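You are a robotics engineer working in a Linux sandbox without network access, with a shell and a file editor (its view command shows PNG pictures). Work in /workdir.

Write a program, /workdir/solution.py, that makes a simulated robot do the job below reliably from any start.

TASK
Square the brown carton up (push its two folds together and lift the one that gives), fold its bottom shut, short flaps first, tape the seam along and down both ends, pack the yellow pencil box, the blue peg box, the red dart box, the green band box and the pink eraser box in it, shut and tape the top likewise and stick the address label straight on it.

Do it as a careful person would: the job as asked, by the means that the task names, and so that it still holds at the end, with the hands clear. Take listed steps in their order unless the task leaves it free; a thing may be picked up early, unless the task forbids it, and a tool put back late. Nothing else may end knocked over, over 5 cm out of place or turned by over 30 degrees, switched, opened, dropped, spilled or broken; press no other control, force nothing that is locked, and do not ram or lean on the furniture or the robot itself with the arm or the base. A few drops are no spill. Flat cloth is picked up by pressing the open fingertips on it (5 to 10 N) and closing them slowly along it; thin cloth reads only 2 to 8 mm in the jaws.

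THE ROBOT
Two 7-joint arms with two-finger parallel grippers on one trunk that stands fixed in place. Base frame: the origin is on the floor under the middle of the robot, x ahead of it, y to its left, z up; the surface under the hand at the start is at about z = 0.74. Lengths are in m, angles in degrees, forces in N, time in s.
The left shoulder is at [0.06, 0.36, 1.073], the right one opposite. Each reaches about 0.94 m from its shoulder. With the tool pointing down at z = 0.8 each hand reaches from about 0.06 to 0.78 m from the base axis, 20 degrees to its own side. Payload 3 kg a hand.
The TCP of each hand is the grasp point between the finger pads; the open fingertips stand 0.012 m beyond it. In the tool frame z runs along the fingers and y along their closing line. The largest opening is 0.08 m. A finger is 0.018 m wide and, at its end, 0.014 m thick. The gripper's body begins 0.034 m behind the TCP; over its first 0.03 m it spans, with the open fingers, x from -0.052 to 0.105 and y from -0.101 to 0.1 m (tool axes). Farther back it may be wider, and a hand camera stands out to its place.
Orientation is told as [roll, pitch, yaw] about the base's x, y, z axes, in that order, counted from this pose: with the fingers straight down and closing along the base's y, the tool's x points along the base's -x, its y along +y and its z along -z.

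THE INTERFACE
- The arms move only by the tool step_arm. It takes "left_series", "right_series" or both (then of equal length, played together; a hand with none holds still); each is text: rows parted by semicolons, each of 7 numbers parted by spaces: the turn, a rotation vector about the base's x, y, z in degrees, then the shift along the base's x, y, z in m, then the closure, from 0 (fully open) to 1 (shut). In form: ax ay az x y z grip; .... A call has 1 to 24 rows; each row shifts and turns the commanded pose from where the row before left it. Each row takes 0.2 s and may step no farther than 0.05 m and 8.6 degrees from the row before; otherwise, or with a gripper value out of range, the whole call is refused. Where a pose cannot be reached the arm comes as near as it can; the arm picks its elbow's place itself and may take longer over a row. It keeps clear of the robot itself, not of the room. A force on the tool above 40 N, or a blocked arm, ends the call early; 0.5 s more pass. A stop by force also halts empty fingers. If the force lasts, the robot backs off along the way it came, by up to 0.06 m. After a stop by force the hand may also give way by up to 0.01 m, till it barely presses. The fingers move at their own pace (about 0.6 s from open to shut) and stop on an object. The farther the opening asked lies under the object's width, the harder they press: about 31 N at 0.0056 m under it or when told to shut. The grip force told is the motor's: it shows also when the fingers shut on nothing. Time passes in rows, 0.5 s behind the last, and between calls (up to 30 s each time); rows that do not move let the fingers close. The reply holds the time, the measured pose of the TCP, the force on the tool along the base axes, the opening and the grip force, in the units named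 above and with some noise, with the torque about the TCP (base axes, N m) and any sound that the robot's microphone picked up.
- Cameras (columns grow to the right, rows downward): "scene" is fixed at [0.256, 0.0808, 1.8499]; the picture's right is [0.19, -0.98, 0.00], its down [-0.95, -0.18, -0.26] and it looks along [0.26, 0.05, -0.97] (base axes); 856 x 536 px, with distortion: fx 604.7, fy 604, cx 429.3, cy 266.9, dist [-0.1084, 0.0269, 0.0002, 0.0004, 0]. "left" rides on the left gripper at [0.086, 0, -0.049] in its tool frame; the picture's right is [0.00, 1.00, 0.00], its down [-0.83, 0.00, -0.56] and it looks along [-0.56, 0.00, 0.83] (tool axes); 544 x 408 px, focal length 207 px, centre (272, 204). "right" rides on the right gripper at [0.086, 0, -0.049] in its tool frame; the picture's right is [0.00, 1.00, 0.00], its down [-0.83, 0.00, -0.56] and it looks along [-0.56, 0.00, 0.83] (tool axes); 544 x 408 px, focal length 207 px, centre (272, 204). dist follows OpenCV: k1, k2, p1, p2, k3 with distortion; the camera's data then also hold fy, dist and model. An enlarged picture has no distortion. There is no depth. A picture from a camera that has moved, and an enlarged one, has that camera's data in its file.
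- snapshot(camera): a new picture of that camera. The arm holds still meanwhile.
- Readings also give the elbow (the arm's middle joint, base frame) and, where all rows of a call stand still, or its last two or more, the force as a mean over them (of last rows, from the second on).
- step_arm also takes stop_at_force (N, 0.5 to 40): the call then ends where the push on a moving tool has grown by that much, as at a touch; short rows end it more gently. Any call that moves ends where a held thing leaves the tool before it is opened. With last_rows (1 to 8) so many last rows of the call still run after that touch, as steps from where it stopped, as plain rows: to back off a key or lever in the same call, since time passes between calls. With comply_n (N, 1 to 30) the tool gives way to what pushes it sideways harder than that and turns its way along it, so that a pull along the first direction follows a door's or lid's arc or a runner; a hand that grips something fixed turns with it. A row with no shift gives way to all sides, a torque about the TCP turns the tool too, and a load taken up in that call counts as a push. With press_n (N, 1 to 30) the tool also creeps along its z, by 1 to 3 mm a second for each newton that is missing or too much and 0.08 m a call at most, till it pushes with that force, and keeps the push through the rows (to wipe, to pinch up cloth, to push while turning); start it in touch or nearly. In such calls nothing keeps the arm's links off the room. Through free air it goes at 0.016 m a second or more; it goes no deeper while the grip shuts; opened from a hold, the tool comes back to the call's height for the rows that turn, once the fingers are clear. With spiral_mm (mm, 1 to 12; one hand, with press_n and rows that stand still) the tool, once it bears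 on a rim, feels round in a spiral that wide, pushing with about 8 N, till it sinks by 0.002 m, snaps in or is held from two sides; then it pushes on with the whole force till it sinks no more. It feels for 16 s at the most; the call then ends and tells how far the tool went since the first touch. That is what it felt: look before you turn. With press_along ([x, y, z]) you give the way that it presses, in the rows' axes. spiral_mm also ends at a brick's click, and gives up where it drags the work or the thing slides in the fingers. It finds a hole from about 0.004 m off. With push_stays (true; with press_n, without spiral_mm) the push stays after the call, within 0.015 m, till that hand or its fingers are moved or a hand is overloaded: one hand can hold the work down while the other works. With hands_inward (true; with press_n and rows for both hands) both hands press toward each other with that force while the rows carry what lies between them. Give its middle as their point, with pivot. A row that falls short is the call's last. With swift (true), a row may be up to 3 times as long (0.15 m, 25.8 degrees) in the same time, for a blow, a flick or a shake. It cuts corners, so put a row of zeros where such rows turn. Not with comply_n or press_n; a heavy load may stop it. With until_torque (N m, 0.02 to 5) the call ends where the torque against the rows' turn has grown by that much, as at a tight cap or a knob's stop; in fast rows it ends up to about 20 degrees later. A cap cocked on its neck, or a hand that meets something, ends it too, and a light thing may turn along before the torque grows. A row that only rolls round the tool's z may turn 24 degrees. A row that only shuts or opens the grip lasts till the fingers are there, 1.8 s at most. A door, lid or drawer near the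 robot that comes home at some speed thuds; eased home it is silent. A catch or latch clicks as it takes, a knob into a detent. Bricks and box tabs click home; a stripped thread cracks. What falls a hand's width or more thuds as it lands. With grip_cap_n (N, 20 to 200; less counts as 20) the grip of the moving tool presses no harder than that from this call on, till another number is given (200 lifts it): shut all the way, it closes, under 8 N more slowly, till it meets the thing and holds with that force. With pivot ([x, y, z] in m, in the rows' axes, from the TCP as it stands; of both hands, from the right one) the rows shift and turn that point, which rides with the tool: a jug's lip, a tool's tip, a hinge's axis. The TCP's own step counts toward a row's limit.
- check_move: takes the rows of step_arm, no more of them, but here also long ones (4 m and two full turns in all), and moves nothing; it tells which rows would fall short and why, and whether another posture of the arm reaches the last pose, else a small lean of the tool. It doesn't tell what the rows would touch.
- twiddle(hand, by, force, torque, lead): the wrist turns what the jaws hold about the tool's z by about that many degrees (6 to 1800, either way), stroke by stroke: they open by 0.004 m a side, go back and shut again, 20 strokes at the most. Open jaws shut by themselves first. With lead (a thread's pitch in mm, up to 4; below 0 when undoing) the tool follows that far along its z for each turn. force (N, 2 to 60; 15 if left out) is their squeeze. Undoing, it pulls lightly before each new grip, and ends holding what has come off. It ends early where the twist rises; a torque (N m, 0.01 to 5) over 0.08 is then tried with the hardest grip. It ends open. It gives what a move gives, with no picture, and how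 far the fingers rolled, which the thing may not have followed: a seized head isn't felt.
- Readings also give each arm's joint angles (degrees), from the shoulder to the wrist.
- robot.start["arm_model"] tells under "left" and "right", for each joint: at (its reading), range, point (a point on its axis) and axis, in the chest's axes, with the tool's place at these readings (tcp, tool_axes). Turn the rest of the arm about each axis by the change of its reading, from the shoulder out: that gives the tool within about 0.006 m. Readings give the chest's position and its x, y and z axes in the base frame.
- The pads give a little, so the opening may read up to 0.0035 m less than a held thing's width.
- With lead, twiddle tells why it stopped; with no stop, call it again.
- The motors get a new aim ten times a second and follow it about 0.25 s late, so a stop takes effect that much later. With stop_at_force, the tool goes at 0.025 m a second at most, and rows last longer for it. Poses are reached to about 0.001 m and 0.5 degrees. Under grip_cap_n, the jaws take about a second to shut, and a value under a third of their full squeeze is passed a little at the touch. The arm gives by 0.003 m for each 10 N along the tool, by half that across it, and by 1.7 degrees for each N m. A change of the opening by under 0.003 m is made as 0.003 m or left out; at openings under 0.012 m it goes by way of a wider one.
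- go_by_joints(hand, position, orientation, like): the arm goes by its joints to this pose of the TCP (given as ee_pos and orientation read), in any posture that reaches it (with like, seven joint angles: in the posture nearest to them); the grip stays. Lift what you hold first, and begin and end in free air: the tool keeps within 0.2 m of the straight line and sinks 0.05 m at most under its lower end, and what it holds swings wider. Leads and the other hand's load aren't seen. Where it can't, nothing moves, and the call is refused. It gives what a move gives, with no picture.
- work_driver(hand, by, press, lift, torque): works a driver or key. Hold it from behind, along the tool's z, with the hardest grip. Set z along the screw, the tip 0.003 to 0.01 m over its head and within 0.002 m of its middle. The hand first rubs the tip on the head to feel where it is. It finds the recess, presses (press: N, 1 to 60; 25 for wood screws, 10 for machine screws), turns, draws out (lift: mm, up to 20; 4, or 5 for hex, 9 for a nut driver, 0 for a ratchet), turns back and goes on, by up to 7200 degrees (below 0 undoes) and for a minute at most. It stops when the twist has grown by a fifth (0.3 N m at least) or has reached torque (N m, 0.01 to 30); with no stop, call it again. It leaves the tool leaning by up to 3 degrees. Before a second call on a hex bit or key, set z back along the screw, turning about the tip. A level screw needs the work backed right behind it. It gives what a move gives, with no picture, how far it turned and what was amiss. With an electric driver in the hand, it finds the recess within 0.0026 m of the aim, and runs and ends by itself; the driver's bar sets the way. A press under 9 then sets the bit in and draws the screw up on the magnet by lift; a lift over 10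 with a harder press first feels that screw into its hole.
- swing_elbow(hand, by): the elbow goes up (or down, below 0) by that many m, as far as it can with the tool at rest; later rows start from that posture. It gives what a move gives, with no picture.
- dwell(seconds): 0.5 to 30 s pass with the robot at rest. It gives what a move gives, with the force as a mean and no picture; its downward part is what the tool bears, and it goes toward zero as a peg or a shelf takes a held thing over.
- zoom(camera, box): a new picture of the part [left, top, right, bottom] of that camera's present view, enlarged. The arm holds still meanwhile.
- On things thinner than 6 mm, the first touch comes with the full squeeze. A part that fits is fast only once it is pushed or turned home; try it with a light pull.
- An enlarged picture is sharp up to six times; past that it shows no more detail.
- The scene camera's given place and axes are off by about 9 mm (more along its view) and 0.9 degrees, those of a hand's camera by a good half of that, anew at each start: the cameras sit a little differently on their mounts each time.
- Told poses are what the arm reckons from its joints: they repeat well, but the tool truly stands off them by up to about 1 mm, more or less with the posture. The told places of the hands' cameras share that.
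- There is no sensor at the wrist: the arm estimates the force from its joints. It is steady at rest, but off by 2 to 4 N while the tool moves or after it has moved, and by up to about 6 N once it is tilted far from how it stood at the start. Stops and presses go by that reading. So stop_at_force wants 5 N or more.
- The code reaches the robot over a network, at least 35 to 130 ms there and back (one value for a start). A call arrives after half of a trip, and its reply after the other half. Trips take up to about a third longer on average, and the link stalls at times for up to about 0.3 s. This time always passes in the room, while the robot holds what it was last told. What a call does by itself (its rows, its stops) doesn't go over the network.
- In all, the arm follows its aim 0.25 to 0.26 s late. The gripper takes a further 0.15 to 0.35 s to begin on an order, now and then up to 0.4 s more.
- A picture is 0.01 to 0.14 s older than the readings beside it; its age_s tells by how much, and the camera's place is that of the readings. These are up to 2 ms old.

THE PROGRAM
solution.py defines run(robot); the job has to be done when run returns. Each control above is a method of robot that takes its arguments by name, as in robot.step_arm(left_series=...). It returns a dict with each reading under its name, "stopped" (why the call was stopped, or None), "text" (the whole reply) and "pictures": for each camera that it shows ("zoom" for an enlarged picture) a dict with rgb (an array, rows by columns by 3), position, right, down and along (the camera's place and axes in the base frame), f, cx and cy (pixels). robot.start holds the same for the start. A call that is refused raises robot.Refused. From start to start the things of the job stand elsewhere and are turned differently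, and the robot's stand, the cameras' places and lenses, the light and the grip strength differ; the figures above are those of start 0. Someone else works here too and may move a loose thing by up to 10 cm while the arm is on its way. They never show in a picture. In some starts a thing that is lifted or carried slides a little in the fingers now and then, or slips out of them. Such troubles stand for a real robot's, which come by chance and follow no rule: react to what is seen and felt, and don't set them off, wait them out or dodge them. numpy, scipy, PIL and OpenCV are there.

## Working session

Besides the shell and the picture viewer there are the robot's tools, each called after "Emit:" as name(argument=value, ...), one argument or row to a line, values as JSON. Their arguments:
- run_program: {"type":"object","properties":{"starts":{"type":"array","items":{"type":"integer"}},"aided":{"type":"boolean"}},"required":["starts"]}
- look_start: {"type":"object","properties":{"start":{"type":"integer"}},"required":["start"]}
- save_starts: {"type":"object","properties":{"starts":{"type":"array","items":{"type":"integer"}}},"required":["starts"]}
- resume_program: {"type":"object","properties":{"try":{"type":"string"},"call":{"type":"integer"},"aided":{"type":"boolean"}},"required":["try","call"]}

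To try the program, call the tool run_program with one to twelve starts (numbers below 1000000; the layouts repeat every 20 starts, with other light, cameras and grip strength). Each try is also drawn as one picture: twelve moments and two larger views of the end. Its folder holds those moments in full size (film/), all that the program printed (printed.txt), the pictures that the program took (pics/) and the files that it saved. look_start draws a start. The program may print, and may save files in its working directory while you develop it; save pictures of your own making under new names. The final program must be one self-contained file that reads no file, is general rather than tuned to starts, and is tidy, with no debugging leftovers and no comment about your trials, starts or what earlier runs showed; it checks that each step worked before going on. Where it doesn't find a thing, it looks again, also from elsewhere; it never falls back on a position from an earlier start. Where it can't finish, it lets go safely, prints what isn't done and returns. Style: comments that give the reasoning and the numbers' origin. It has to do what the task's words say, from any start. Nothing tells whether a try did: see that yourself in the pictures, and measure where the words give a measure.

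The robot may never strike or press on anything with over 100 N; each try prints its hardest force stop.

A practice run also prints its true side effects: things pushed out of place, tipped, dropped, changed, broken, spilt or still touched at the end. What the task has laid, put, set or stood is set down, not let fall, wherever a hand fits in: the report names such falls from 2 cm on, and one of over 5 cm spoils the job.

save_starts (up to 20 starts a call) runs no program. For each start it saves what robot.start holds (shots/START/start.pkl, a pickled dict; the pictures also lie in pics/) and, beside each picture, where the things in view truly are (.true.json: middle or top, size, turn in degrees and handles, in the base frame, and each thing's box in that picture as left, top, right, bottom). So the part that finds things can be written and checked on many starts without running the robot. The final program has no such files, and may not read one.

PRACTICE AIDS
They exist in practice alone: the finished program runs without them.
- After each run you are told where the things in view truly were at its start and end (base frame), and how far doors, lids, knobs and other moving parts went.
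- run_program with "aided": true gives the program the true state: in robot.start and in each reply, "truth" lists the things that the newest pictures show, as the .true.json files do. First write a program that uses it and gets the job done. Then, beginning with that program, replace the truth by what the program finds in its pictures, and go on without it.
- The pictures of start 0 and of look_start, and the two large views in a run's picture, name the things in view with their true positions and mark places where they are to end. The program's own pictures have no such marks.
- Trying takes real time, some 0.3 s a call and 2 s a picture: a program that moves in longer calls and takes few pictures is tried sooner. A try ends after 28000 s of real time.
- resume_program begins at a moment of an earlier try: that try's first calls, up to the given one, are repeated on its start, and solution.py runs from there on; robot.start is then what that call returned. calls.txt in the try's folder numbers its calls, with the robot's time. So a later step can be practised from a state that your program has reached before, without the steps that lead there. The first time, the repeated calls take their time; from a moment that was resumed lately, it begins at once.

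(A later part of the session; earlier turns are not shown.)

```bash
cd /workdir/dev; sed -n 330,664p job.py
```

```text
    def holding(self, roller, axes):
        """The right hand's pose that puts the gun's roller there; the axes have x toward its tail, y toward its roll."""
        R = axes @ self.gun_in_hand[1].T
        return roller - R @ self.gun_in_hand[0], R

    def tipped(self, roller, axes):
        """The hand's poses while the lying gun is tipped up about its nose, and then lifted.

        Held level, its weight (4 N, 0.065 m from the fingers) swings it round in a grip of under
        23 N. So it is tipped till its lever is short enough for the grip that this hand has.
        """
        nose = roller + axes @ vec(-0.012, 0, GUN_MIDDLE - TABLE)
        turns = [rot(axes[:, 1], a) for a in np.linspace(0, np.degrees(np.arccos(np.clip(self.strength / 25, 0.7, 1))), 5)]
        poses = [self.holding(nose + Q @ (roller - nose), Q @ axes) for Q in turns]
        return poses + [raised(poses[-1], 0.15)]

    def take_gun(self):
        arm = self.right
        for _ in range(6):
            self.line(arm, (*arm.pose, closure(0.056)))
            grip, ahead = self.search(arm, "tape gun", self.eyes.gun, 0.45, 0.27)
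            self.gun_in_hand, aside = GUN_IN_HAND, np.cross(Z, ahead)
            lying = (grip - ahead * GUN_GRIP[0] - aside * GUN_GRIP[1], tool_axes(-Z, -ahead))
            pose = self.holding(*lying)
            self.reach(arm, [raised(pose, 0.08)] + self.tipped(*lying))
            shift = next((d for d in np.arange(0, 0.04, 0.005) if self.off_feeder(raised(pose, aside * d)) > 0.006), 0.04)
            if shift:
                # The hand's body would land on the label feeder: draw the gun aside by the top of its handle.
                print("   gun shift", shift)  # DEV
                self.line(arm, raised(pose, 0.02), step=0.01)
                self.jaws(arm, 0)
                self.shift(arm, aside * shift, step=0.01)
                self.jaws(arm, 0.056)
                self.shift(arm, Z * 0.06)
                self.seen["tape gun"] = grip + aside * shift
                continue
            self.line(arm, pose, step=0.01)
            self.jaws(arm, 0)
            self.show(f"gun {arm.squeeze}", arm)  # DEV
            self.handle_at_grasp = self.eyes.handle(self.eyes.look(arm))
            if abs(arm.width - GUN_HANDLE) < 0.004 and self.handle_at_grasp:
                self.gun_home, self.strength = self.gun_home or lying, arm.squeeze
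                arm.carry([(*(GUN_IN_HAND[0] + GUN_IN_HAND[1] @ vec(-a, b, 0)), r) for a, b, r in GUN_BALLS])
                self.line(arm, self.tipped(*lying)[1:], step=0.015, turn=4)
                return
            self.jaws(arm, 0.056)
            self.shift(arm, Z * 0.1)
        raise Failed("the fingers do not get hold of the tape gun")

    def sight_gun(self):
        """See how the gun has moved in the fingers since they shut on it; tell whether it can be used so."""
        handle = self.eyes.handle(self.eyes.look(self.right))
        if handle is None:
            return False
        Q = handle[1] @ self.handle_at_grasp[1].T
        # Where the spot that was between the pads is now; the picture tells that to about 0.003 m.
        slide = handle[0] - Q @ self.handle_at_grasp[0]
        print("   in hand", f3(slide * 1e3), f3(turn_between(np.eye(3), Q)))  # DEV
        slide[np.abs(slide) < vec(0.004, 1, 0.001)] = 0
        self.gun_in_hand = (slide + Q @ GUN_IN_HAND[0], Q @ GUN_IN_HAND[1])
        return np.linalg.norm(slide) < 0.008 and np.linalg.norm(turn_between(np.eye(3), Q)) < 8

    def return_gun(self):
        """Lay it back where it lay when it was first lifted."""
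        arm, way = self.right, self.tipped(*self.gun_home)[::-1]
        self.reach(arm, way + [raised(way[-1], 0.09)])
        self.line(arm, way[1:], step=0.015, turn=4)
        self.show("laid", arm)  # DEV
        arm.carry()
        self.jaws(arm, 0.056)
        self.seen["tape gun"], self.gun_home = arm.pose[0], None
        self.shift(arm, Z * 0.09)

    def tape(self):
        """Roll one strip up the far end, along the seam and down the near end, and cut it there."""
        left, right = self.left, self.right
        carton = self.see_carton(right, unit(self.carton.n - 0.6 * self.carton.s), 45)
        top, s, n = carton.top, carton.s, carton.n

        def gun(slope, along, up):
            """The roller's axis along and up from the top's middle; slope 90 is upright, 0 level, handle to the robot."""
            return self.holding(top + s * along + Z * up - n * 0.001, tool_axes(-n, s * cos(slope) + Z * sin(slope)))

        def roll(*states, step=0.008):
            """Tell whether tape was heard to come off the roll, as it does every 0.025 m."""
            self.sounds.clear()
            self.line(right, [gun(*state) for state in states], step=step, turn=5)
            self.wait()
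            heard = list(self.sounds); self.show(f3(np.array(states[-1]) * (1, 1e3, 1e3)) + f' M {right.moment @ n:.2f}', right); self.sounds = heard  # DEV
            return "rip" in self.sounds

        # The legs end just above half the wall's height, where those of the two strips would meet.
        leg = -0.039
        for _ in range(4):
            try:
                self.take_gun()
                self.reach(right, [gun(96, -0.126, 0.1), gun(96, -0.126, leg), gun(100, -0.1035, 0.013), gun(100, 0, 0.013)])
                if self.sight_gun():
                    break
                self.return_gun()
            except Lost as lost:
                print("!!", lost)  # DEV
                self.seen["tape gun"] = vec(*right.pose[0][:2], GUN_MIDDLE)
        else:
            raise Failed("the tape gun does not stay put in the fingers")
        for wanted in (5.5, 7):
            roll((96, -0.126, leg), step=0.03)
            free_force, free_moment = right.force, right.moment
            # The tape takes hold from about 4 N on. Over the gun's length the moment tells that more
            # surely than the force does; gun, wrist and carton give by 0.002 m for each newton, or
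            # by more where that moment pries weak jaws apart.
            for along in np.arange(-0.109, -0.096, 0.003):
                if roll((96, along, leg), step=0.004) or (right.moment - free_moment) @ n > -GUN_GRIP[0] * wanted:
                    break
            if roll((96, along + 0.002, leg), (96, along + 0.002, -0.004)):
                break
            roll((96, -0.126, -0.004))
        else:
            raise Failed("the tape does not take hold on the far end")
        # Round each edge without bearing on it, or the roller would hang there.
        roll((96, -0.114, 0.004), (99, -0.11, 0.015), (100, -0.1035, 0.018), (100, -0.088, 0.018), (100, -0.088, 0.013))
        for _ in range(4):  # upright, the gun gives by only 0.0003 m for each newton
            push = ((right.force - free_force) @ Z + (right.measured[0] - right.pose[0]) @ Z / 0.0003) / 2
            if 5 < push < 11:
                break
            top = top + Z * np.clip(0.0003 * (push - 8), -0.002, 0.003)
            roll((100, -0.088, 0.013))
        if not roll((100, 0, 0.013)):
            raise Failed("the gun lays no tape on the seam")
        # Half a strip keeps the flaps down, so the left hand can change to the taped half.
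        R = tool_axes(0.31 * s + 0.42 * n - 0.85 * Z, -s - n)
        hold = (top - s * 0.07 - n * 0.025 - Z * 0.005 - lowest_tip(R), R)
        ahead = right.follow(right.joints, [right.pose, gun(55, 0.06, 0.012), gun(22, 0.112, leg), gun(50, 0.116, leg)])
        self.line(left, [raised(left.pose, Z * 0.03 + s * 0.02), raised(left.pose, Z * 0.06 + s * 0.02 - n * 0.08)])
        self.reach(left, [raised(hold, Z * 0.06 - n * 0.13), raised(hold, 0.035), hold], ahead[6::3])
        roll((72, 0.03, 0.013), (55, 0.06, 0.012))
        self.line(left, raised(hold, 0.035))
        self.line(left, hold, step=0.01)
        self.sight_gun()
        roll((40, 0.08, 0.012), (25, 0.1, 0.013))
        roll((22, 0.111, 0.011), (22, 0.118, 0.003), (22, 0.118, -0.012))
        roll((22, 0.112, -0.014), step=0.004)
        end = leg + 0.003  # the gun sags a little when it is held level
        roll((22, 0.112, end))
        # Tipped forward by 46 degrees or more, the gun meets the wall with its blade first.
        roll((22, 0.118, end), (48, 0.117, end))
        for slope, along in ((48, 0.115), (50, 0.114), (52, 0.113), (54, 0.112), (56, 0.111)):
            if "snap" in self.sounds:
                break
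            roll((slope, along, end))
        roll((50, 0.14, end), (60, 0.14, 0.07), step=0.02)
        self.line(left, [raised(hold, 0.04), raised(hold, Z * 0.07 - n * 0.14)])
        self.line(right, raised(gun(80, 0.1, 0.1), n * 0.1))
        self.return_gun()
        self.check_tape()

    def check_tape(self):
        arm = self.left
        carton = self.see_carton(arm)
        for k in (1, -1):
            self.view(arm, carton.top + carton.s * k * 0.09, unit(k * carton.s - (0.5 if k > 0 else 1.2) * carton.n), 45, 0.2, 0.25)
        self.look(carton.centre, .45)  # DEV
        if carton.flaps[0, 2:].min() < 80:
            raise Failed("the tape does not hold the flaps down")

    # -------- turning over and packing

    def turn_over(self):
        """Both hands lay the carton on its far end; then it is stood up by a flap of its open end."""
        carton = self.carton
        s, n = carton.s, carton.n
        goal = Carton(self.work_x + 0.04, WORK_Y - 0.01, 0, 0, True, carton.flaps[::-1])
        moves = tumble((carton.centre, carton.axes, carton.corners()),
                       (goal.centre, goal.axes * vec(-1, 1, -1)), 0.02, 13)

        def grasp(arm, push):
            # Fingertips hold on a wall only when they point at it nearly level.
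            R = rot(n, 32) @ tool_axes(-arm.sign * n * cos(8) - Z * sin(8), Z)
            # So high up and so near the end that rises, the hand's body passes over the gun and the boxes.
            side = carton.centre + s * 0.055 + Z * 0.018 + arm.sign * n * (SHORT / 2 + CARD - push)
            return side - R @ TIP_EDGE, R, 0.3

        for arm in self.arms:
            self.reach(arm, [raised(grasp(arm, -0.04), 0.1)] + [move(grasp(arm, 0)) for move in moves[::4]]
                       + [raised(moves[-1](grasp(arm, -0.04)), 0.1)])
        self.rows({arm: grasp(arm, -0.025) for arm in self.arms})
        self.rows({arm: grasp(arm, 0.007) for arm in self.arms}, step=0.008)
        self.show("press")  # DEV
        self.rows({arm: [move(grasp(arm, 0.007)) for move in moves[1:]] for arm in self.arms}, step=0.02)
        self.show("turned")  # DEV
        self.rows({arm: moves[-1](grasp(arm, -0.025)) for arm in self.arms}, step=0.01)
        self.rows({arm: raised(moves[-1](grasp(arm, -0.04)), 0.1) for arm in self.arms})
        self.keep(goal)
        self.park(self.right)
        self.see_carton(self.left, -X, 50)
        self.stand_up(float(np.clip(self.leaflet - 0.22, 0.44, self.work_x)))

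    def reach_box(self, middle, along, size):
        """Go over a box for the plainest grasp that keeps the hand off the wall: (pose, width, twist, shift, lean).

        Beside the wall the hand must be twisted against the box, or take it near its end; at full
        stretch it must lean.
        """
        options = []
        for quarter in range(4):
            way, width = rot(Z, 90 * quarter) @ along, size[1 - quarter % 2]
            for twist, shift, lean in grid((0, 12, -12, 24, -24, 36, -36), (0, 0.02, -0.02), (0, 20)):
                if width / cos(twist) + 0.018 * abs(sin(twist) / cos(twist)) < 0.068 and abs(shift) < size[0] / 3.5:
                    camera = rot(Z, twist) @ way
                    R = leaning(-camera if camera[0] > 0 else camera, lean, camera)
                    # The fingertips stay over the tray's rim, or they would drag the tray as they shut.
                    z = max(middle[2] + size[2] / 2 - 0.006, TRAY_RIM + 0.0015 - lowest_tip(R)[2])
                    cost = abs(twist) / 30 + abs(shift) * 15 + lean / 40 + 0.3 * (quarter % 2) + 0.1 * camera @ (X - Y)
                    options.append((cost, (vec(*middle[:2], z) + way * shift, R), width, twist, shift, lean))
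        for _, pose, *rest in sorted(options, key=lambda option: option[0]):
            hand, way = pose[0] + LINK_BALLS[-1][:, :3] @ pose[1].T, [raised(pose, 0.08), pose, raised(pose, 0.2)]
            if (hand[:, 1] + LINK_BALLS[-1][:, 3]).max() < self.wall - 0.006 and \
                    self.choose(self.left, way)[1].max(initial=0) > 0.2:
                try:
                    self.reach(self.left, way)
                except NoWay:
                    continue
                return pose, *rest
        raise Failed("the box lies where the hand cannot take it")

    def pack(self, name):
        """The hand is wider than the carton, so each box is let go as deep in it as the fingers go."""
        arm, place = self.left, BOXES[name][1]
        for _ in range(4):
            self.line(arm, (*arm.pose, OPEN))
            middle, along, size = self.search(arm, name, lambda view: self.eyes.box(view, name), 0.25, 0.22, 70)
            pose, width, twist, shift, lean = self.reach_box(middle, along, size)
            print("  ", twist, shift, lean)  # DEV
            self.line(arm, (*raised(pose, 0.04), closure(width + 0.026 + abs(twist) / 2000)))
            self.line(arm, pose, step=0.01)
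            self.jaws(arm, 0)
            self.show(name, arm)  # DEV
            if arm.width < width - 0.006:
                self.jaws(arm, 0.08)
                self.shift(arm, Z * 0.1)
                continue
            carton = self.carton
            turn = np.degrees(np.arctan2(*(carton.axes.T @ vec(*pose[1][:2, 0], 0))[:2])) + 180
            drop = (carton.centre + carton.s * place - carton.n * shift + Z * (0.086 + 0.0012 * lean), rot(Z, turn) @ pose[1])
            arm.carry([(x - shift, 0, 0.01, 0.028) for x in (-0.03, 0, 0.03)])
            try:
                self.shift(arm, Z * 0.2, step=0.03)
                self.reach(arm, [raised(drop, 0.09), drop])
                self.eyes.look(arm)  # DEV
                self.line(arm, drop, step=0.015)
            except Lost as lost:
                print("!!", lost, name, arm.pose[0])  # DEV
                self.seen[name] = vec(*arm.pose[0][:2], middle[2])
                continue
            arm.carry()
            self.jaws(arm, arm.width + 0.008)
            self.show("let go", arm)  # DEV
            self.shift(arm, Z * 0.08)
            self.see_carton(arm)
            return
        raise Failed(f"the {name} does not get into the carton")

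    # -------- the label

    def label(self):
        left, right = self.left, self.right
        carton = self.see_carton(left)
        self.park(left)
        self.line(right, (*right.pose, closure(0.04)))
        middle, ahead = self.search(right, "address label", self.eyes.label, 0.25, 0.22)

        # The fingers slant down by 40 degrees or more, else the hand would meet the table. Close to the
        # shoulder they must slant more, and come from the side.
        for pitch, side in ((40, 15), (46, 25), (52, 35)):
            def pinching(way):
                return tool_axes(way * cos(pitch) - Z * sin(pitch), np.cross(Z, way)) @ rot(Y, side)

            R = pinching(ahead)
            pinch = (middle - ahead * (LABEL_LENGTH / 2 - 0.014) + Z * 0.001 - R @ TIP, R)
            peeled = raised(pinch, Z * 0.14 + ahead * 0.028)
            way = [raised(pinch, -R @ Z * 0.04), pinch, peeled]
            if self.choose(right, way)[1].max(initial=0) > 0.45:
                break
        print("  ", pitch, side)  # DEV
        self.reach(right, way)
        self.line(right, pinch, step=0.012)
        self.jaws(right, 0)
        self.show("label", right)  # DEV
        self.line(right, peeled, step=0.01)
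        self.eyes.look(right, right.pose[0] + R @ Z * .05, .2)  # DEV
        top, s, n = carton.top, carton.s, carton.n
        R = pinching(-s)
        place = top + n * 0.026
        far = place - s * LABEL_LENGTH / 2
        arc = [(far + 0.098 * (s * cos(a) + Z * sin(a)) - R @ TIP, R) for a in (50, 42, 34, 26, 18, 12, 8.5)]
        away = [raised(arc[-1], Z * 0.005 + s * 0.024), raised(arc[-1], Z * 0.03 + s * 0.04 + n * 0.04),
                raised(arc[-1], Z * 0.12 + n * 0.16)]
        right.carry([(0, 0, z, 0.04) for z in (0.04, 0.08)])
        self.reach(right, [raised(arc[0], 0.05)] + arc + away)
        right.carry()
        self.line(right, arc, step=0.012)
        Q = leaning(-s, 28, -s - n)

        def dab(along, across, up):
            return place + s * along + n * across + Z * up - lowest_tip(Q), Q, SHUT

        self.jaws(left, 0)
        self.reach(left, [dab(-0.048, -0.02, 0.06), dab(-0.048, -0.02, 0)])
        self.line(left, dab(-0.048, -0.02, 0.01))
        self.line(left, dab(-0.048, -0.02, -0.003), step=0.005)
        self.show("pinned")  # DEV
        self.line(right, (*raised(right.pose, 0.005), closure(0.012)))
        self.wait()
        self.line(right, away[0], step=0.003)
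        self.line(right, away[1:])
        self.line(left, dab(-0.048, -0.02, 0.012), step=0.01)
        for along in (-0.015, 0.015, 0.044):
            self.line(left, [dab(along, 0, 0.016), dab(along, 0, -0.003), dab(along, 0, -0.003), dab(along, 0, 0.014)], step=0.008)
        self.shift(left, Z * 0.08)
        self.see_carton(left)
        self.eyes.label(self.eyes.look(left, place, 0.25))

    def steps(self):
        return [("look round", self.survey),
                ("square the carton", self.square),
                ("stand it bottom up", lambda: self.stand_up(self.work_x)),
                ("fold the bottom shut", self.fold_shut),
                ("tape the bottom", self.tape),
                ("turn the carton over", self.turn_over),
                *[("pack the " + name, lambda name=name: self.pack(name)) for name in BOXES],
                ("fold the top shut", self.fold_shut),
                ("tape the top", self.tape),
                ("stick the label on", self.label),
                ("take the hands clear", lambda: [self.park(arm) for arm in self.arms])]
```

```bash
cd /workdir/dev; cat devlib.py stub.py dryjob.py fake.py dryall.sh state.py off.py
```

```text
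# ---- development aids (left out of the final file)
np.set_printoptions(precision=4, suppress=True, linewidth=200)
A=vec; T0=TABLE
import builtins
LOG=[]
def print(*a,**k):
    if not LOG: LOG.append(open('log.txt','w') if not globals().get('DRY') else None)
    if LOG[0]: builtins.print(*a,**k,file=LOG[0]); LOG[0].flush()
    if not LOG[0] or str(a[0]).startswith(('ABORT','Not done','!!')): builtins.print(*a,**k)
def f3(v,n=1): return '('+','.join(f'{x:.{n}f}' for x in v)+')'
def _audit(s,lines):
    for arm,line in lines.items():
        path=arm.follow(arm.joints,[arm.pose]+line); r=s.room(arm,path,False).min(1)
        if len(lines)>1: r=r[:4]
        if r.min()<.0 and getattr(s,'warned',0)<6: s.warned=getattr(s,'warned',0)+1; print('  !audit',arm.name,'lim/wall/free/own/other',f3(r,2),f3(line[-1][0],3),f3(path[-1],0))
Mover.audit=_audit
def _pn(s,arm,o,c,poses,against):
    if len(c)==0: print('  !plan',arm.name,'no IK',f3(poses[0][0],3))
    elif c.max()<.4:
        k=c.argmax(); P=arm.follow(o[k],poses); r=s.room(arm,P,False,against); print('  !plan',arm.name,sys._getframe(2).f_code.co_name,f3(r.min(1),2),f3(r.argmin(1)/max(1,len(P)-1),1),f3(o[k],0),'->',f3(P[r.min(0).argmin()],0))
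import sys
Mover.plan_note=_pn
Mover.way_note=lambda s,arm,q: np.abs(q-arm.joints).max()>4 and print('  !way',arm.name,f3(q,0),f3(arm.joints,0))
def _show(s,tag='',*arms):
    print(f'[{tag}]'+''.join(f" |{a.name[0].upper()} {f3(a.measured[0]*1000,0)} e{f3((a.measured[0]-a.pose[0])*1000)} F{f3(a.force)} w{a.width*1000:.1f}" for a in arms or s.arms),*s.sounds); s.sounds.clear()
Mover.show=_show
def _look(s,p,w=0.5,c='scene'):
    if c=='scene':
        if not hasattr(s,'cam'): s.cam=s.robot.start.get('pictures',{}).get('scene') or s.robot.snapshot(camera='scene')['pictures']['scene']
        k=s.cam
    else:
        P,R=getattr(s,c).measured; k=dict(position=P+R@A(.086,0,-.049),right=R@Y,down=R@A(-.827,0,-.562),along=R@A(-.562,0,.827),f=206.9,cx=272,cy=204)
    d=np.asarray(p)-k['position']; z=d@k['along']; u=k['cx']+k['f']*(d@k['right'])/z; v=k['cy']+k['f']*(d@k['down'])/z; a=k['f']*w/2/z
    W,H=(856,536) if c=='scene' else (544,408); a=min(a,W/2); b=a*H/W
    u=min(max(u,a),W-a); v=min(max(v,b),H-b)
    r=s.robot.zoom(camera=c,box=[int(max(0,u-a)),int(max(0,v-b)),int(min(W,u+a)),int(min(H,v+b))])
    s.truth={t['name'].replace('brown carton ',''):t for t in r.get('truth',[])}
    T=s.truth; print('   ',{k.replace(' flap','').replace('bottom','b').replace('top','t'):v['now'] for k,v in T.items() if 'now' in v and(abs(v['now'])>2.5 and abs(v['now']-90)>1.5)}, [T['brown carton'][k] for k in('centre','yaw','tilt')] if 'brown carton' in T else '')
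    return r['pictures']['zoom']
Mover.look=_look
Mover.q=lambda s: print('   q',f3(s.left.joints,0),f3(s.right.joints,0))
def rectpose(b,z):
    T=b.truth
    if 'brown carton' in T: b.front=T['brown carton']
    f=np.array(b.front['centre']); s=heading(b.front['yaw']); s=-s if s[0]>0 else s; n=np.cross(Z,s); c=f+n*.07175; c[2]=z
    return c,s,n
def handR(side,n,tau,pitch=0): return rot(n,pitch)@tool_axes(-side*n*sin(tau)-Z*cos(tau),-side*n*cos(tau)+Z*sin(tau))
TIP=A(.009,0,.012)
def know8(j,c):
    j.wall,j.leaflet,j.work_x=.547,.6915,.478; j.feeder=(A(.548,-.485,.815),X)
    j.seen={'tape gun':A(.462,-.342,.768),'address label':A(.522,-.485,.815)}; j.keep(c)
def gun_test(j,c):
    know8(j,c); j.left.pose=(j.left.pose[0]-Z*.0037,j.left.pose[1])
    j.right.load=np.array([(*rot(Y, -GUN_PITCH) @ vec(GUN_GRIP[0] - a, b - GUN_GRIP[1], 0), r) for a, b, r in GUN_BALLS])
    top,s,n=c.top,c.s,c.n; right=j.right
    def gun(slope, along, up):
        ahead = -s * cos(slope) - Z * sin(slope)
        grip = top + s * along + Z * up + ahead * GUN_GRIP[0] + np.cross(n, ahead) * GUN_GRIP[1] - n * 0.001
        return grip, tool_axes(-n, -ahead) @ rot(Y, GUN_PITCH)
    def go(*st,step=.008):
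        j.line(right,gun(*st),step=step,turn=5); r=j.read(j.robot.dwell(seconds=.5))
        print(st,'e',f3(c.axes.T@(right.measured[0]-right.pose[0])*1e3),'rot',f3(c.axes.T@turn_between(right.pose[1],right.measured[1]),1),'F',f3(c.axes.T@right.force,0),'M',f3(c.axes.T@A(*r['right_moment']),2),*j.sounds); j.sounds.clear()
    return gun,go
def dump_state(j,t):
    d={k:v for k,v in vars(j).items() if k not in('robot','eyes','left','right','arms','carton','cam','truth')}
    return dict(t=t,job=d,carton=j.carton and vars(j.carton),arms=[(a.pose,a.grip,a.load) for a in j.arms],eyes={k:v for k,v in vars(j.eyes).items() if k not in('robot','job')})
def load_state(j,s):
    vars(j).update(s['job']); vars(j.eyes).update(s['eyes'])
    if s['carton']: j.carton=Carton(**{k:s['carton'][k] for k in("x", "y", "yaw", "skew", "lying", "flaps")})
    for a,v in zip(j.arms,s['arms']): a.pose,a.grip,a.load=v


# ---- truth-based eyes (development only)
import pickle
WALLS=[([0.42, 0.548], 0.69), ([0.511, 0.321], 0.548), ([0.821, 0.501], 0.698), ([0.618, 0.349], 0.645), ([0.47, 0.457], 0.65), ([0.495, 0.38], 0.545), ([0.559, 0.437], 0.555), ([0.485, 0.352], 0.605), ([0.41, 0.441], 0.547), ([0.563, 0.292], 0.55), ([0.606, 0.3], 0.592), ([0.645, 0.355], 0.548), ([0.53, 0.258], 0.54), ([0.638, 0.315], 0.548), ([0.45, 0.35], 0.55), ([0.495, 0.463], 0.592), ([0.582, 0.435], 0.586), ([0.476, 0.444], 0.54), ([0.343, 0.403], 0.52), ([0.64, 0.357], 0.64)]
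class Tap:
    """keeps the last picture reply"""
    def __init__(s,robot): s.robot=robot
    def snapshot(s,**k): s.last=s.robot.snapshot(**k); return s.last
    def zoom(s,**k): s.last=s.robot.zoom(**k); return s.last
RealEyes=Eyes
class TrueEyes(RealEyes):
    def __init__(s,robot):
        super().__init__(Tap(robot)); s.n=0; s.known={t['name'].replace('brown carton ',''):t for t in robot.start.get('truth',[])}
    def look(s,arm,point=None,size=None):
        v=super().look(arm,point,size); r=s.robot.last; pic=r['pictures'].get('zoom') or r['pictures'][arm.name]; v.T={t['name'].replace('brown carton ',''):t for t in r.get('truth',[])}; s.known.update(v.T)
        s.n+=1; v.rec=dict(pic=pic,arm=arm.name,pose=arm.measured,truth=v.T,step=getattr(s.job,'now',''),joints={a.name:a.joints for a in s.job.arms},widths={a.name:a.width for a in s.job.arms},poses={a.name:a.measured for a in s.job.arms},mount=v.mount.copy()); v.n=s.n; s.save(v); return v
    def handle(s,v): o=super().handle(v); s.save(v,kind='handle',answer=o); return o
    def save(s,v,**k): v.rec.update(k); pickle.dump(v.rec,open(f'view{v.n:03d}.pkl','wb'))
    def calibrate(s,views): pass
    def bounds(s,views):
        K=s.known; t=K['grey stock tray']; c=np.array(t['centre']); P=c+grid((-.5,.5),(-.5,.5),(0,))*vec(*t['size'])@rot(Z,t['yaw']).T
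        l=K.get('carton leaflet',dict(centre=[s._flat(K)[0][0]+.3],yaw=-90)); foot=l['centre'][0]-.0965-abs(.2*sin(l['yaw']+90))*.5
        w=min(WALLS,key=lambda a:np.linalg.norm(np.array(a[0])-K['yellow pencil box']['centre'][:2]))[1]; print('  wall',w,'leaflet',foot); return w,foot
    def first_sight(s,views):
        K=s.known; o={k:np.array(K[k]['centre']) for k in list(BOXES)+['address label']}; o['tape gun']=s._gun(K)[0]; o['carton']=s._flat(K)[0]; a=heading(wrap(K['address label']['yaw']+90,180)); return o,(o['address label']+a*FEEDER_SETBACK,a)
    def free_lane(s,seen,middle):
        t=s.known['grey stock tray']; P=np.array(t['centre'])+grid((-.5,.5),(-.5,.5),(0,))*vec(*t['size'])@rot(Z,t['yaw']).T
        lo=seen['tape gun'][1]+.095+.17; hi=P[:,1].min()-.17; return max((lo+hi)/2+.005,min(hi-.035,.05))
    def _flat(s,T):
        if 'brown carton' in T: t=T['brown carton']; e=-heading(t['yaw']); c=np.array(t['centre'])-e*.07
        elif 'back wall' in T: t=T['back wall']; e=unit(np.cross(Z,t['axis'])*vec(1,1,0)); e=e*np.sign(e[1]); c=np.array(t['centre'])+e*.07
        else: return None
        c[2]=.748; return c,e
    def flat(s,v): o=s._flat(v.T); s.save(v,kind='flat',answer=o); return o
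    def _gun(s,T):
        if 'red tape gun' not in T: return None
        t=T['red tape gun']; u=heading(t['yaw']); w=np.cross(Z,u); p=np.array(t['centre'])+u*(.138+GUN_GRIP[0])+w*(-.052+GUN_GRIP[1]); p[2]=GUN_MIDDLE; return p,u
    def gun(s,v): o=s._gun(v.T); s.save(v,kind='gun',answer=o); return o or (s.job.seen['tape gun'],s._gun(s.known)[1])
    def box(s,v,name):
        t=v.T.get(name); o=t and (np.array(t['centre']),heading(t['yaw']),t['size']); s.save(v,kind=name,answer=o); return o
    def label(s,v):
        t=v.T.get('address label'); o=t and (np.array(t['centre']),heading(wrap(t['yaw']+90,180))); s.save(v,kind='label',answer=o); print('   label',t and [t[k] for k in('centre','yaw','tilt','foot_top_z')]); return o
    def carton(s,v,guess):
        o=true_carton(v.T,guess); s.save(v,kind='carton',guess=vars(guess),answer=o and vars(o))
        if o: print(f'   carton ({o.x:.3f},{o.y:.3f}) d({(o.x-guess.x)*1e3:.0f},{(o.y-guess.y)*1e3:.0f}) yaw {o.yaw:.1f} skew {o.skew:.1f}',f3(o.flaps[0],0),f3(o.flaps[1],0) if np.abs(wrap(o.flaps[1],90)).max()>3 else '',f'res {o.res*1e3:.1f}' if o.res>.001 else '')
        return o
def true_carton(T,guess):
    obs=[]
    for k,t in T.items():
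        lng=k=='brown carton' or k.startswith(('front','back'))
        if k=='brown carton' or k.endswith(' wall'): obs.append((lng,0,np.array(t['centre']),t))
        elif k.endswith(' flap'): obs.append((lng,1,np.array(t['pivot']),t))
    if len(obs)<2: return None
    def pts(c,lng,flap):
        o=[]
        for side in((2,3) if lng else (0,1)):
            m,w,inn,_,cr=c.wall(side); m=m-inn*CARD/2
            o+=[(m+c.u*cr,0,side),(m-c.u*cr,1,side)] if flap else [(m,0,side)]
        return o
    def near(c,o): return min(pts(c,o[0],o[1]),key=lambda q:np.linalg.norm(q[0]-o[2]))
    def mk(x): return guess.but(x=x[0],y=x[1],yaw=x[2],skew=x[3])
    x0=vec(guess.x,guess.y,guess.yaw,guess.skew)
    def f(x):
        c=mk(x); r=[near(c,o)[0]-o[2] for o in obs]
        for o in obs:
            if o[1]: a=np.array(o[3]['axis']); w=c.s if o[0] else c.m; r.append((a*np.sign(a@w)-w)*.05)
        return np.r_[np.ravel(r),(x-x0)*vec(.001,.001,1e-5,1e-5)]
    x=min((least_squares(f,x0+d,x_scale=vec(.01,.01,5,5)) for d in grid((0,-.06,.06),(0,-.06,.06),(0,))@np.eye(3,4)),key=lambda r:r.cost) if np.abs(f(x0)).max()>.02 else least_squares(f,x0,x_scale=vec(.01,.01,5,5))
    c=mk(x.x); fl=c.flaps.copy()
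    for o in obs:
        if o[1]: q=near(c,o); fl[q[1],q[2]]=o[3]['now']
    c=c.but(flaps=fl); c.res=float(np.sqrt(np.mean([np.sum((near(c,o)[0]-o[2])**2) for o in obs])))
    if c.res>.008: print('   carton does not fit',c.res,{k:(t.get('centre'),t.get('now')) for k,t in T.items() if 'wall' in k or k=='brown carton'}); return None
    return c
import sys,time,pickle; sys.path.insert(0,'/workdir/dev'); import fake,numpy as np
from lay import truth
ns={'DRY':1}; exec(open('/workdir/solution.py').read(),ns); globals().update(ns)
Mover.look=lambda *a,**k:None; Mover.show=lambda *a:None; Mover.q=lambda *a:None
def go(i):
    T=truth(i); st=pickle.load(open(f'/workdir/shots/{i}/start.pkl','rb'))
    if 'brown carton' not in T: T['brown carton']=dict(centre=[.43,.03,.742],yaw=-90)
    lab=T['address label']['centre']; fl=T['brown carton']['centre']
    T.setdefault('red tape gun',dict(centre=[lab[0]-.01,lab[1]+.18,.769],yaw=0))
    T.setdefault('carton leaflet',dict(centre=[fl[0]+.31,0,.87],yaw=-90))
    T.setdefault('grey stock tray',dict(centre=[.46,.36,.746],yaw=4,size=[.225,.27,.012]))
    class E(TrueEyes):
        def __init__(s,r): s.known=T; s.k=0
        def handle(s,v): return vec(0,0,0),np.eye(3)
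        def look(s,*a): v=lambda:0; v.T=T; return v
        def save(s,*a,**k): pass
        def flat(s,v):
            s.k+=1
            return s._flat(T) if s.k==1 else (s.job.seen['carton'],Y)
        def gun(s,v): return s.job.seen['tape gun'],s._gun(T)[1]
        def carton(s,v,g): return g
        def label(s,v): t=T['address label']; return np.array(t['centre']),heading(wrap(t['yaw']+90,180))
    ns['Eyes']=E
    r=fake.make(ns,st['left_joint angles'],st['right_joint angles'],0,0)
    J=ns['Job']; oj=ns['Mover'].jaws
    def jaws(s,arm,o):
        r.w[arm.name]=0; oj(s,arm,o)
        if o==0: r.w[arm.name]=arm.width=.02 if 'tape' in s.now else next((b[0][1] for k,b in BOXES.items() if k in s.now),.003)
    J.jaws=jaws
    def wait(s,seconds=.5):
        ow(s,seconds); s.sounds+=['rip','snap']
        if 'tape' in s.now and s.gun_home:
            ro=s.right.pose[0]+s.right.pose[1]@s.gun_in_hand[0]-s.carton.top
            s.right.moment=s.carton.n*(ro@s.carton.s>-.12); s.right.force=Z*8*(ro[2]>0)
    ow=ns['Mover'].wait; J.wait=wait
    t=time.time(); ns['run'](r); print('LAYOUT',i,'cpu',round(time.time()-t),'robot',round(r.t),'calls',r.calls)
for i in sys.argv[1:]: go(int(i))
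"""kinematic stand-in for the robot: dry runs of motion code"""
import numpy as np,re
def make(ns,ql,qr,gl=1,gr=1):
    Arm,Rotation,DOWN=ns['Arm'],ns['Rotation'],ns['DOWN']
    class Fake:
        class Refused(Exception): pass
        def __init__(s):
            s.a={h:Arm(h,np.array([0,0,1.073])) for h in('left','right')}; s.q={'left':np.array(ql,float),'right':np.array(qr,float)}; s.g={'left':gl,'right':gr}; s.start={}; s.w={'left':0,'right':0}; s.t=0; s.calls=0
            s.cmd={h:s.fk(h) for h in s.a}
        def fk(s,h): o,a=s.a[h].links(s.q[h]); return o[6],a[6]
        def rep(s):
            s.calls+=1; r={'chest position':[0,0,1.073],'text':'','stopped':None,'time':s.t}
            for h in s.a:
                p,R=s.fk(h); r[h+'_ee_pos']=p; r[h+'_orientation']=Rotation.from_matrix(R@DOWN).as_euler('xyz',degrees=True); r[h+'_joint angles']=s.q[h]; r[h+'_ft_force']=[0,0,0]; r[h+'_moment']=[0,0,0]; r[h+'_width']=max(s.w[h],.08*(1-s.g[h])); r[h+'_gripper_force']=20*(s.g[h]>.99)
            return r
        def dwell(s,seconds): s.t+=seconds; return s.rep()
        def go_by_joints(s,hand,position,orientation,like): s.t+=1+np.abs(s.q[hand]-like).max()/60; s.q[hand]=np.array(like); s.cmd[hand]=s.fk(hand); return s.rep()
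        def step_arm(s,**k):
            for h in s.a:
                if h+'_series' in k:
                    P=[s.cmd[h]]; rows=k[h+'_series'].split(';')
                    for row in rows:
                        v=np.array(row.split(),float); assert np.linalg.norm(v[:3])<=8.6 and np.linalg.norm(v[3:6])<=.05 and 0<=v[6]<=1,row
                        P.append((P[-1][0]+v[3:6],Rotation.from_rotvec(v[:3],degrees=True).as_matrix()@P[-1][1])); s.g[h]=v[6]
                    s.q[h]=s.a[h].follow(s.q[h],P)[-1]; s.cmd[h]=P[-1]
            s.t+=.5+.2*len(rows); return s.rep()
    return Fake()
cd /workdir; (python3 dev/dryjob.py 0 1 2 3 4 5 6 7 8 9 > /tmp/a.txt 2>&1 & python3 dev/dryjob.py 10 11 12 13 14 15 16 17 18 19 > /tmp/b.txt 2>&1; wait); cat /tmp/a.txt /tmp/b.txt | awk '/^##/{s=$2} /LAYOUT/{printf "%s:%s/%s ",$2,$4,$6} /ABORT|Error/{print "\n"s": "$0} /!plan.*\(.*-[0-9]\.[0-9][0-9][,)].*->/{print "\n"s": "substr($0,1,110)} /!audit/&&s!=12{print "\n"s": "substr($0,1,120)}' | cut -c1-250
import sys,pickle,glob,re
run,step=sys.argv[1].split(':'); d=glob.glob(f'/workdir/runs/{run}')[0]; b=open(f'{d}/state{step}.pkl','rb').read(); t=pickle.loads(b)['t']
c=min((l.split() for l in open(d+'/calls.txt') if 'dwell' in l),key=lambda l:abs(float(l[1])-t))
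print(f'def setup(j): load_state(j,pickle.loads({b!r})); return {step}'); print('resume',run,'call',c[0],file=sys.stderr)
# offline: the final code's namespace + saved views
import sys,json,types,time; sys.path.insert(0,'/workdir/dev')
from vis import *
for _f in ('core','things','vision'): exec(compile(open(f'/workdir/dev/{_f}.py').read(),_f+'.py','exec'))
np.set_printoptions(precision=4, suppress=True, linewidth=200)
def f3(v,n=1): return '('+','.join(f'{x:.{n}f}' for x in v)+')'
def mkview(v,cam=None):
    w=View(types.SimpleNamespace(name=v['arm'],measured=v['pose'],width=v.get('widths',{}).get(v['arm'],.08)),v['pic'],cam or Camera()); w.rec=v; return w
def views(run):
    e=Eyes(None); return e,[mkview(v,e.cameras[v['arm']]) for v in load(run)]
def old(g): return g and Carton(g['x'],g['y'],g['yaw'],g['skew'],g.get('stance') or (LYING if g['lying'] else STANDING),g['flaps'])
def true_flat(T):
    P=[];A=[]
    for k,o in (('brown carton',.07),('back wall',-.07),('left wall',.1),('right wall',-.1)):
        if k in T: P.append((np.array(T[k]['centre'][:2]),o))
    for k,t in T.items():
        if k.endswith('wall'): a=np.array(t['axis'][:2]); A.append(a*np.sign(a[0]))
        if k.endswith('flap'): a=np.array(t['axis'][:2]); a=a*np.sign(a[1]); A.append(vec(a[1],-a[0]))
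    if not A or not P: return None
    a=unit(np.mean(A,0)); e=vec(-a[1],a[0]); c=np.mean([p-e*o for p,o in P],0)
    return Carton(*c,np.degrees(np.arctan2(a[1],a[0])),88,FLAT)
def drawn(v,c,k=2,gain=1.2):
    im=cv2.resize(np.clip(v.rgb*gain,0,255).astype(np.uint8),None,fx=k,fy=k,interpolation=cv2.INTER_CUBIC)
    if c is not None:
        o=Outline(v,c if isinstance(c,np.ndarray) else c.slabs()); s=o.support()[0]
        for p,q in zip(o.pixels,s): cv2.circle(im,tuple((p*k-.5).round().astype(int).tolist()),1,(0,255,0) if q>.45 else (255,0,0),-1)
    return im
RUNS=['080_start0','080_start5','080_start11','080_start13','080_start18','077_start0','077_start2','077_start10','077_start11','077_start13','077_start17','073_start6','073_start2','073_start10']
def calviews(run):
    e,V=views(run); C=pickle.load(open('/workdir/dev/cal.pkl','rb'))[run]
    for k in C: vars(e.cameras[k]).update(C[k])
    return e,V
def refviews(run):
    e,V=calviews(run); x=pickle.load(open('/workdir/dev/ref.pkl','rb'))[run][0]; e.cameras['left'].mount,e.cameras['right'].mount=x[:6],x[6:12]; return e,V
def snapped(v,slabs,k=3,crop=True):
    o=Outline(v,slabs,.008).snap(3); g=200/np.percentile(v.rgb,90)
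    im=cv2.resize(np.clip(v.rgb*g,0,255).astype(np.uint8),None,fx=k,fy=k,interpolation=cv2.INTER_CUBIC)
    for p,q,t in zip(o.pixels,o.found,o.trust):
        cv2.circle(im,tuple((p*k-.5).round().astype(int).tolist()),2,(255,0,0),-1)
        if t>.5: cv2.circle(im,tuple((q*k-.5).round().astype(int).tolist()),1,(0,0,255),-1)
    lo,hi=np.maximum(0,o.pixels.min(0)*k-30).astype(int),(o.pixels.max(0)*k+30).astype(int); return im[lo[1]:hi[1],lo[0]:hi[0]] if crop else im
```

```bash
cd /workdir; cut -c1-260 runs/080_start18/log.txt | tail -32; tail -12 runs/080_start18/calls.txt | cut -c1-330; cat dev/lay.py; sed -n 286,291p dev/vision.py
```

```text
  !way right (21,2,-14,156,3,31,5) (16,2,-10,155,3,31,5)
   gun shift 0.015
[gun 27.8] |R (433,-302,768) e(-0.2,0.2,0.2) F(-0.3,-1.5,0.7) w21.9
  !plan right tape (1.78,15.91,3.03,7.49,0.19) (0.4,0.0,0.0,1.0,1.0) (-34,52,78,101,72,39,59) -> (-43,58,85,123,86,33,38)
   in hand (-17.6,0.0,-3.4) (0.0,0.5,0.0)
[laid] |R (415,-302,768) e(-0.2,-0.2,1.2) F(-1.2,-2.2,1.8) w21.9
[gun 27.7] |R (415,-303,766) e(-0.2,-0.5,-0.4) F(-1.5,0.0,-1.4) w21.9
  !way right (81,-67,-71,153,-59,81,55) (79,-62,-70,154,-56,76,52)
  !way right (91,-64,-94,152,-73,69,61) (92,-60,-95,152,-70,65,60)
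[gun 27.8] |R (415,-302,767) e(-0.2,0.5,-0.1) F(-0.8,-1.3,-0.3) w21.9
  !plan right tape (1.78,15.91,3.03,7.49,0.19) (0.4,0.0,0.0,1.0,1.0) (-34,52,78,101,72,39,59) -> (-43,58,85,123,86,33,38)
   in hand (-10.2,0.0,-3.0) (0.0,0.6,0.0)
[laid] |R (405,-301,767) e(-0.0,0.1,1.4) F(0.0,-1.1,-0.6) w21.9
  !way right (82,-82,-92,161,-96,80,-88) (83,-77,-92,161,-94,76,-88)
  !refused it found no way there; nothing moved [ 83. -77. -92. 161. -94.  76. -88.] [  82.  -84.  -95.  162. -101.   80. -109.]
  !refused it found no way there; nothing moved [ 83. -77. -92. 161. -94.  76. -88.] [  84.  -63.  -94.  161.  -93.   61. -107.]
[gun 28.4] |R (404,-302,765) e(-0.8,-0.2,-0.1) F(-0.9,-0.3,-0.5) w21.9
  !way right (84,-60,-81,158,-74,66,-25) (83,-56,-81,158,-71,62,-26)
[gun 28.7] |R (404,-301,766) e(-0.2,0.0,0.2) F(-0.9,-0.6,0.1) w22.1
  !plan right tape (1.78,15.91,3.03,7.49,0.17) (0.4,0.0,0.0,1.0,1.0) (-34,52,78,101,72,39,59) -> (-43,58,85,123,86,33,38)
   in hand (-13.2,0.0,-3.2) (0.0,0.3,0.0)
  !way right (85,-76,-81,155,-68,84,65) (84,-70,-80,156,-66,80,64)
[laid] |R (391,-300,765) e(-0.3,0.2,1.5) F(-1.2,-2.5,2.3) w22.1
  !way right (82,-83,-84,160,-83,86,-28) (81,-78,-83,160,-81,81,-28)
  !way right (81,-79,-86,161,-86,80,-50) (81,-74,-86,161,-84,76,-51)
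  !refused it found no way there; nothing moved [ 81. -74. -86. 161. -84.  76. -51.] [  80.  -83.  -96.  164. -101.   78. -117.]
  !refused it found no way there; nothing moved [ 81. -70. -88. 162. -86.  71. -67.] [  81.  -64.  -94.  164.  -94.   61. -115.]
  !refused it found no way there; nothing moved [ 81. -70. -88. 162. -86.  71. -67.] [  83.  -43.  -92.  164.  -86.   41. -115.]
ABORT the right arm finds no clear way to [ 0.39 -0.3   0.84]
[] |L (401,60,917) e(0.3,-1.2,3.9) F(-1.0,-1.2,10.2) w0.0 |R (395,-303,871) e(0.2,-0.2,0.2) F(-1.1,-0.1,0.9) w55.9
   q (33,-3,9,151,-19,24,59) (81,-70,-88,162,-86,71,-67)
    {} 
194 319.2 s go_by_joints
195 322.6 s step_arm
196 323.8 s step_arm
197 324.9 s dwell
198 325.9 s step_arm
199 326.6 s step_arm
200 328.0 s go_by_joints
201 328.1 s zoom
202 331.3 s go_by_joints
203 332.7 s go_by_joints
204 334.1 s go_by_joints
205 334.4 s zoom
import json,numpy as np
def truth(s):
    seen={}
    for c in ['scene','left','right']:
        for t in json.load(open(f'/workdir/shots/{s}/pics/000_{c}.true.json'))['things']: seen[t['name'].replace('brown carton ','')]=t
    return seen
        for turn, skew, _ in grid(turns, skews, (0,)):
            carton = guess.but(yaw=wrap(guess.yaw + turn), skew=guess.skew + skew)
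            score = (Outline(view, carton.slabs(), 0.012).support(shifts, far > 0.05) - CHANCE).sum(1)
            dx, dy, _ = shifts[score.argmax()]
            fits.append((score.max(), carton.but(x=carton.x + dx, y=carton.y + dy)))
        return max(fits, key=lambda fit: fit[0])[1]
```

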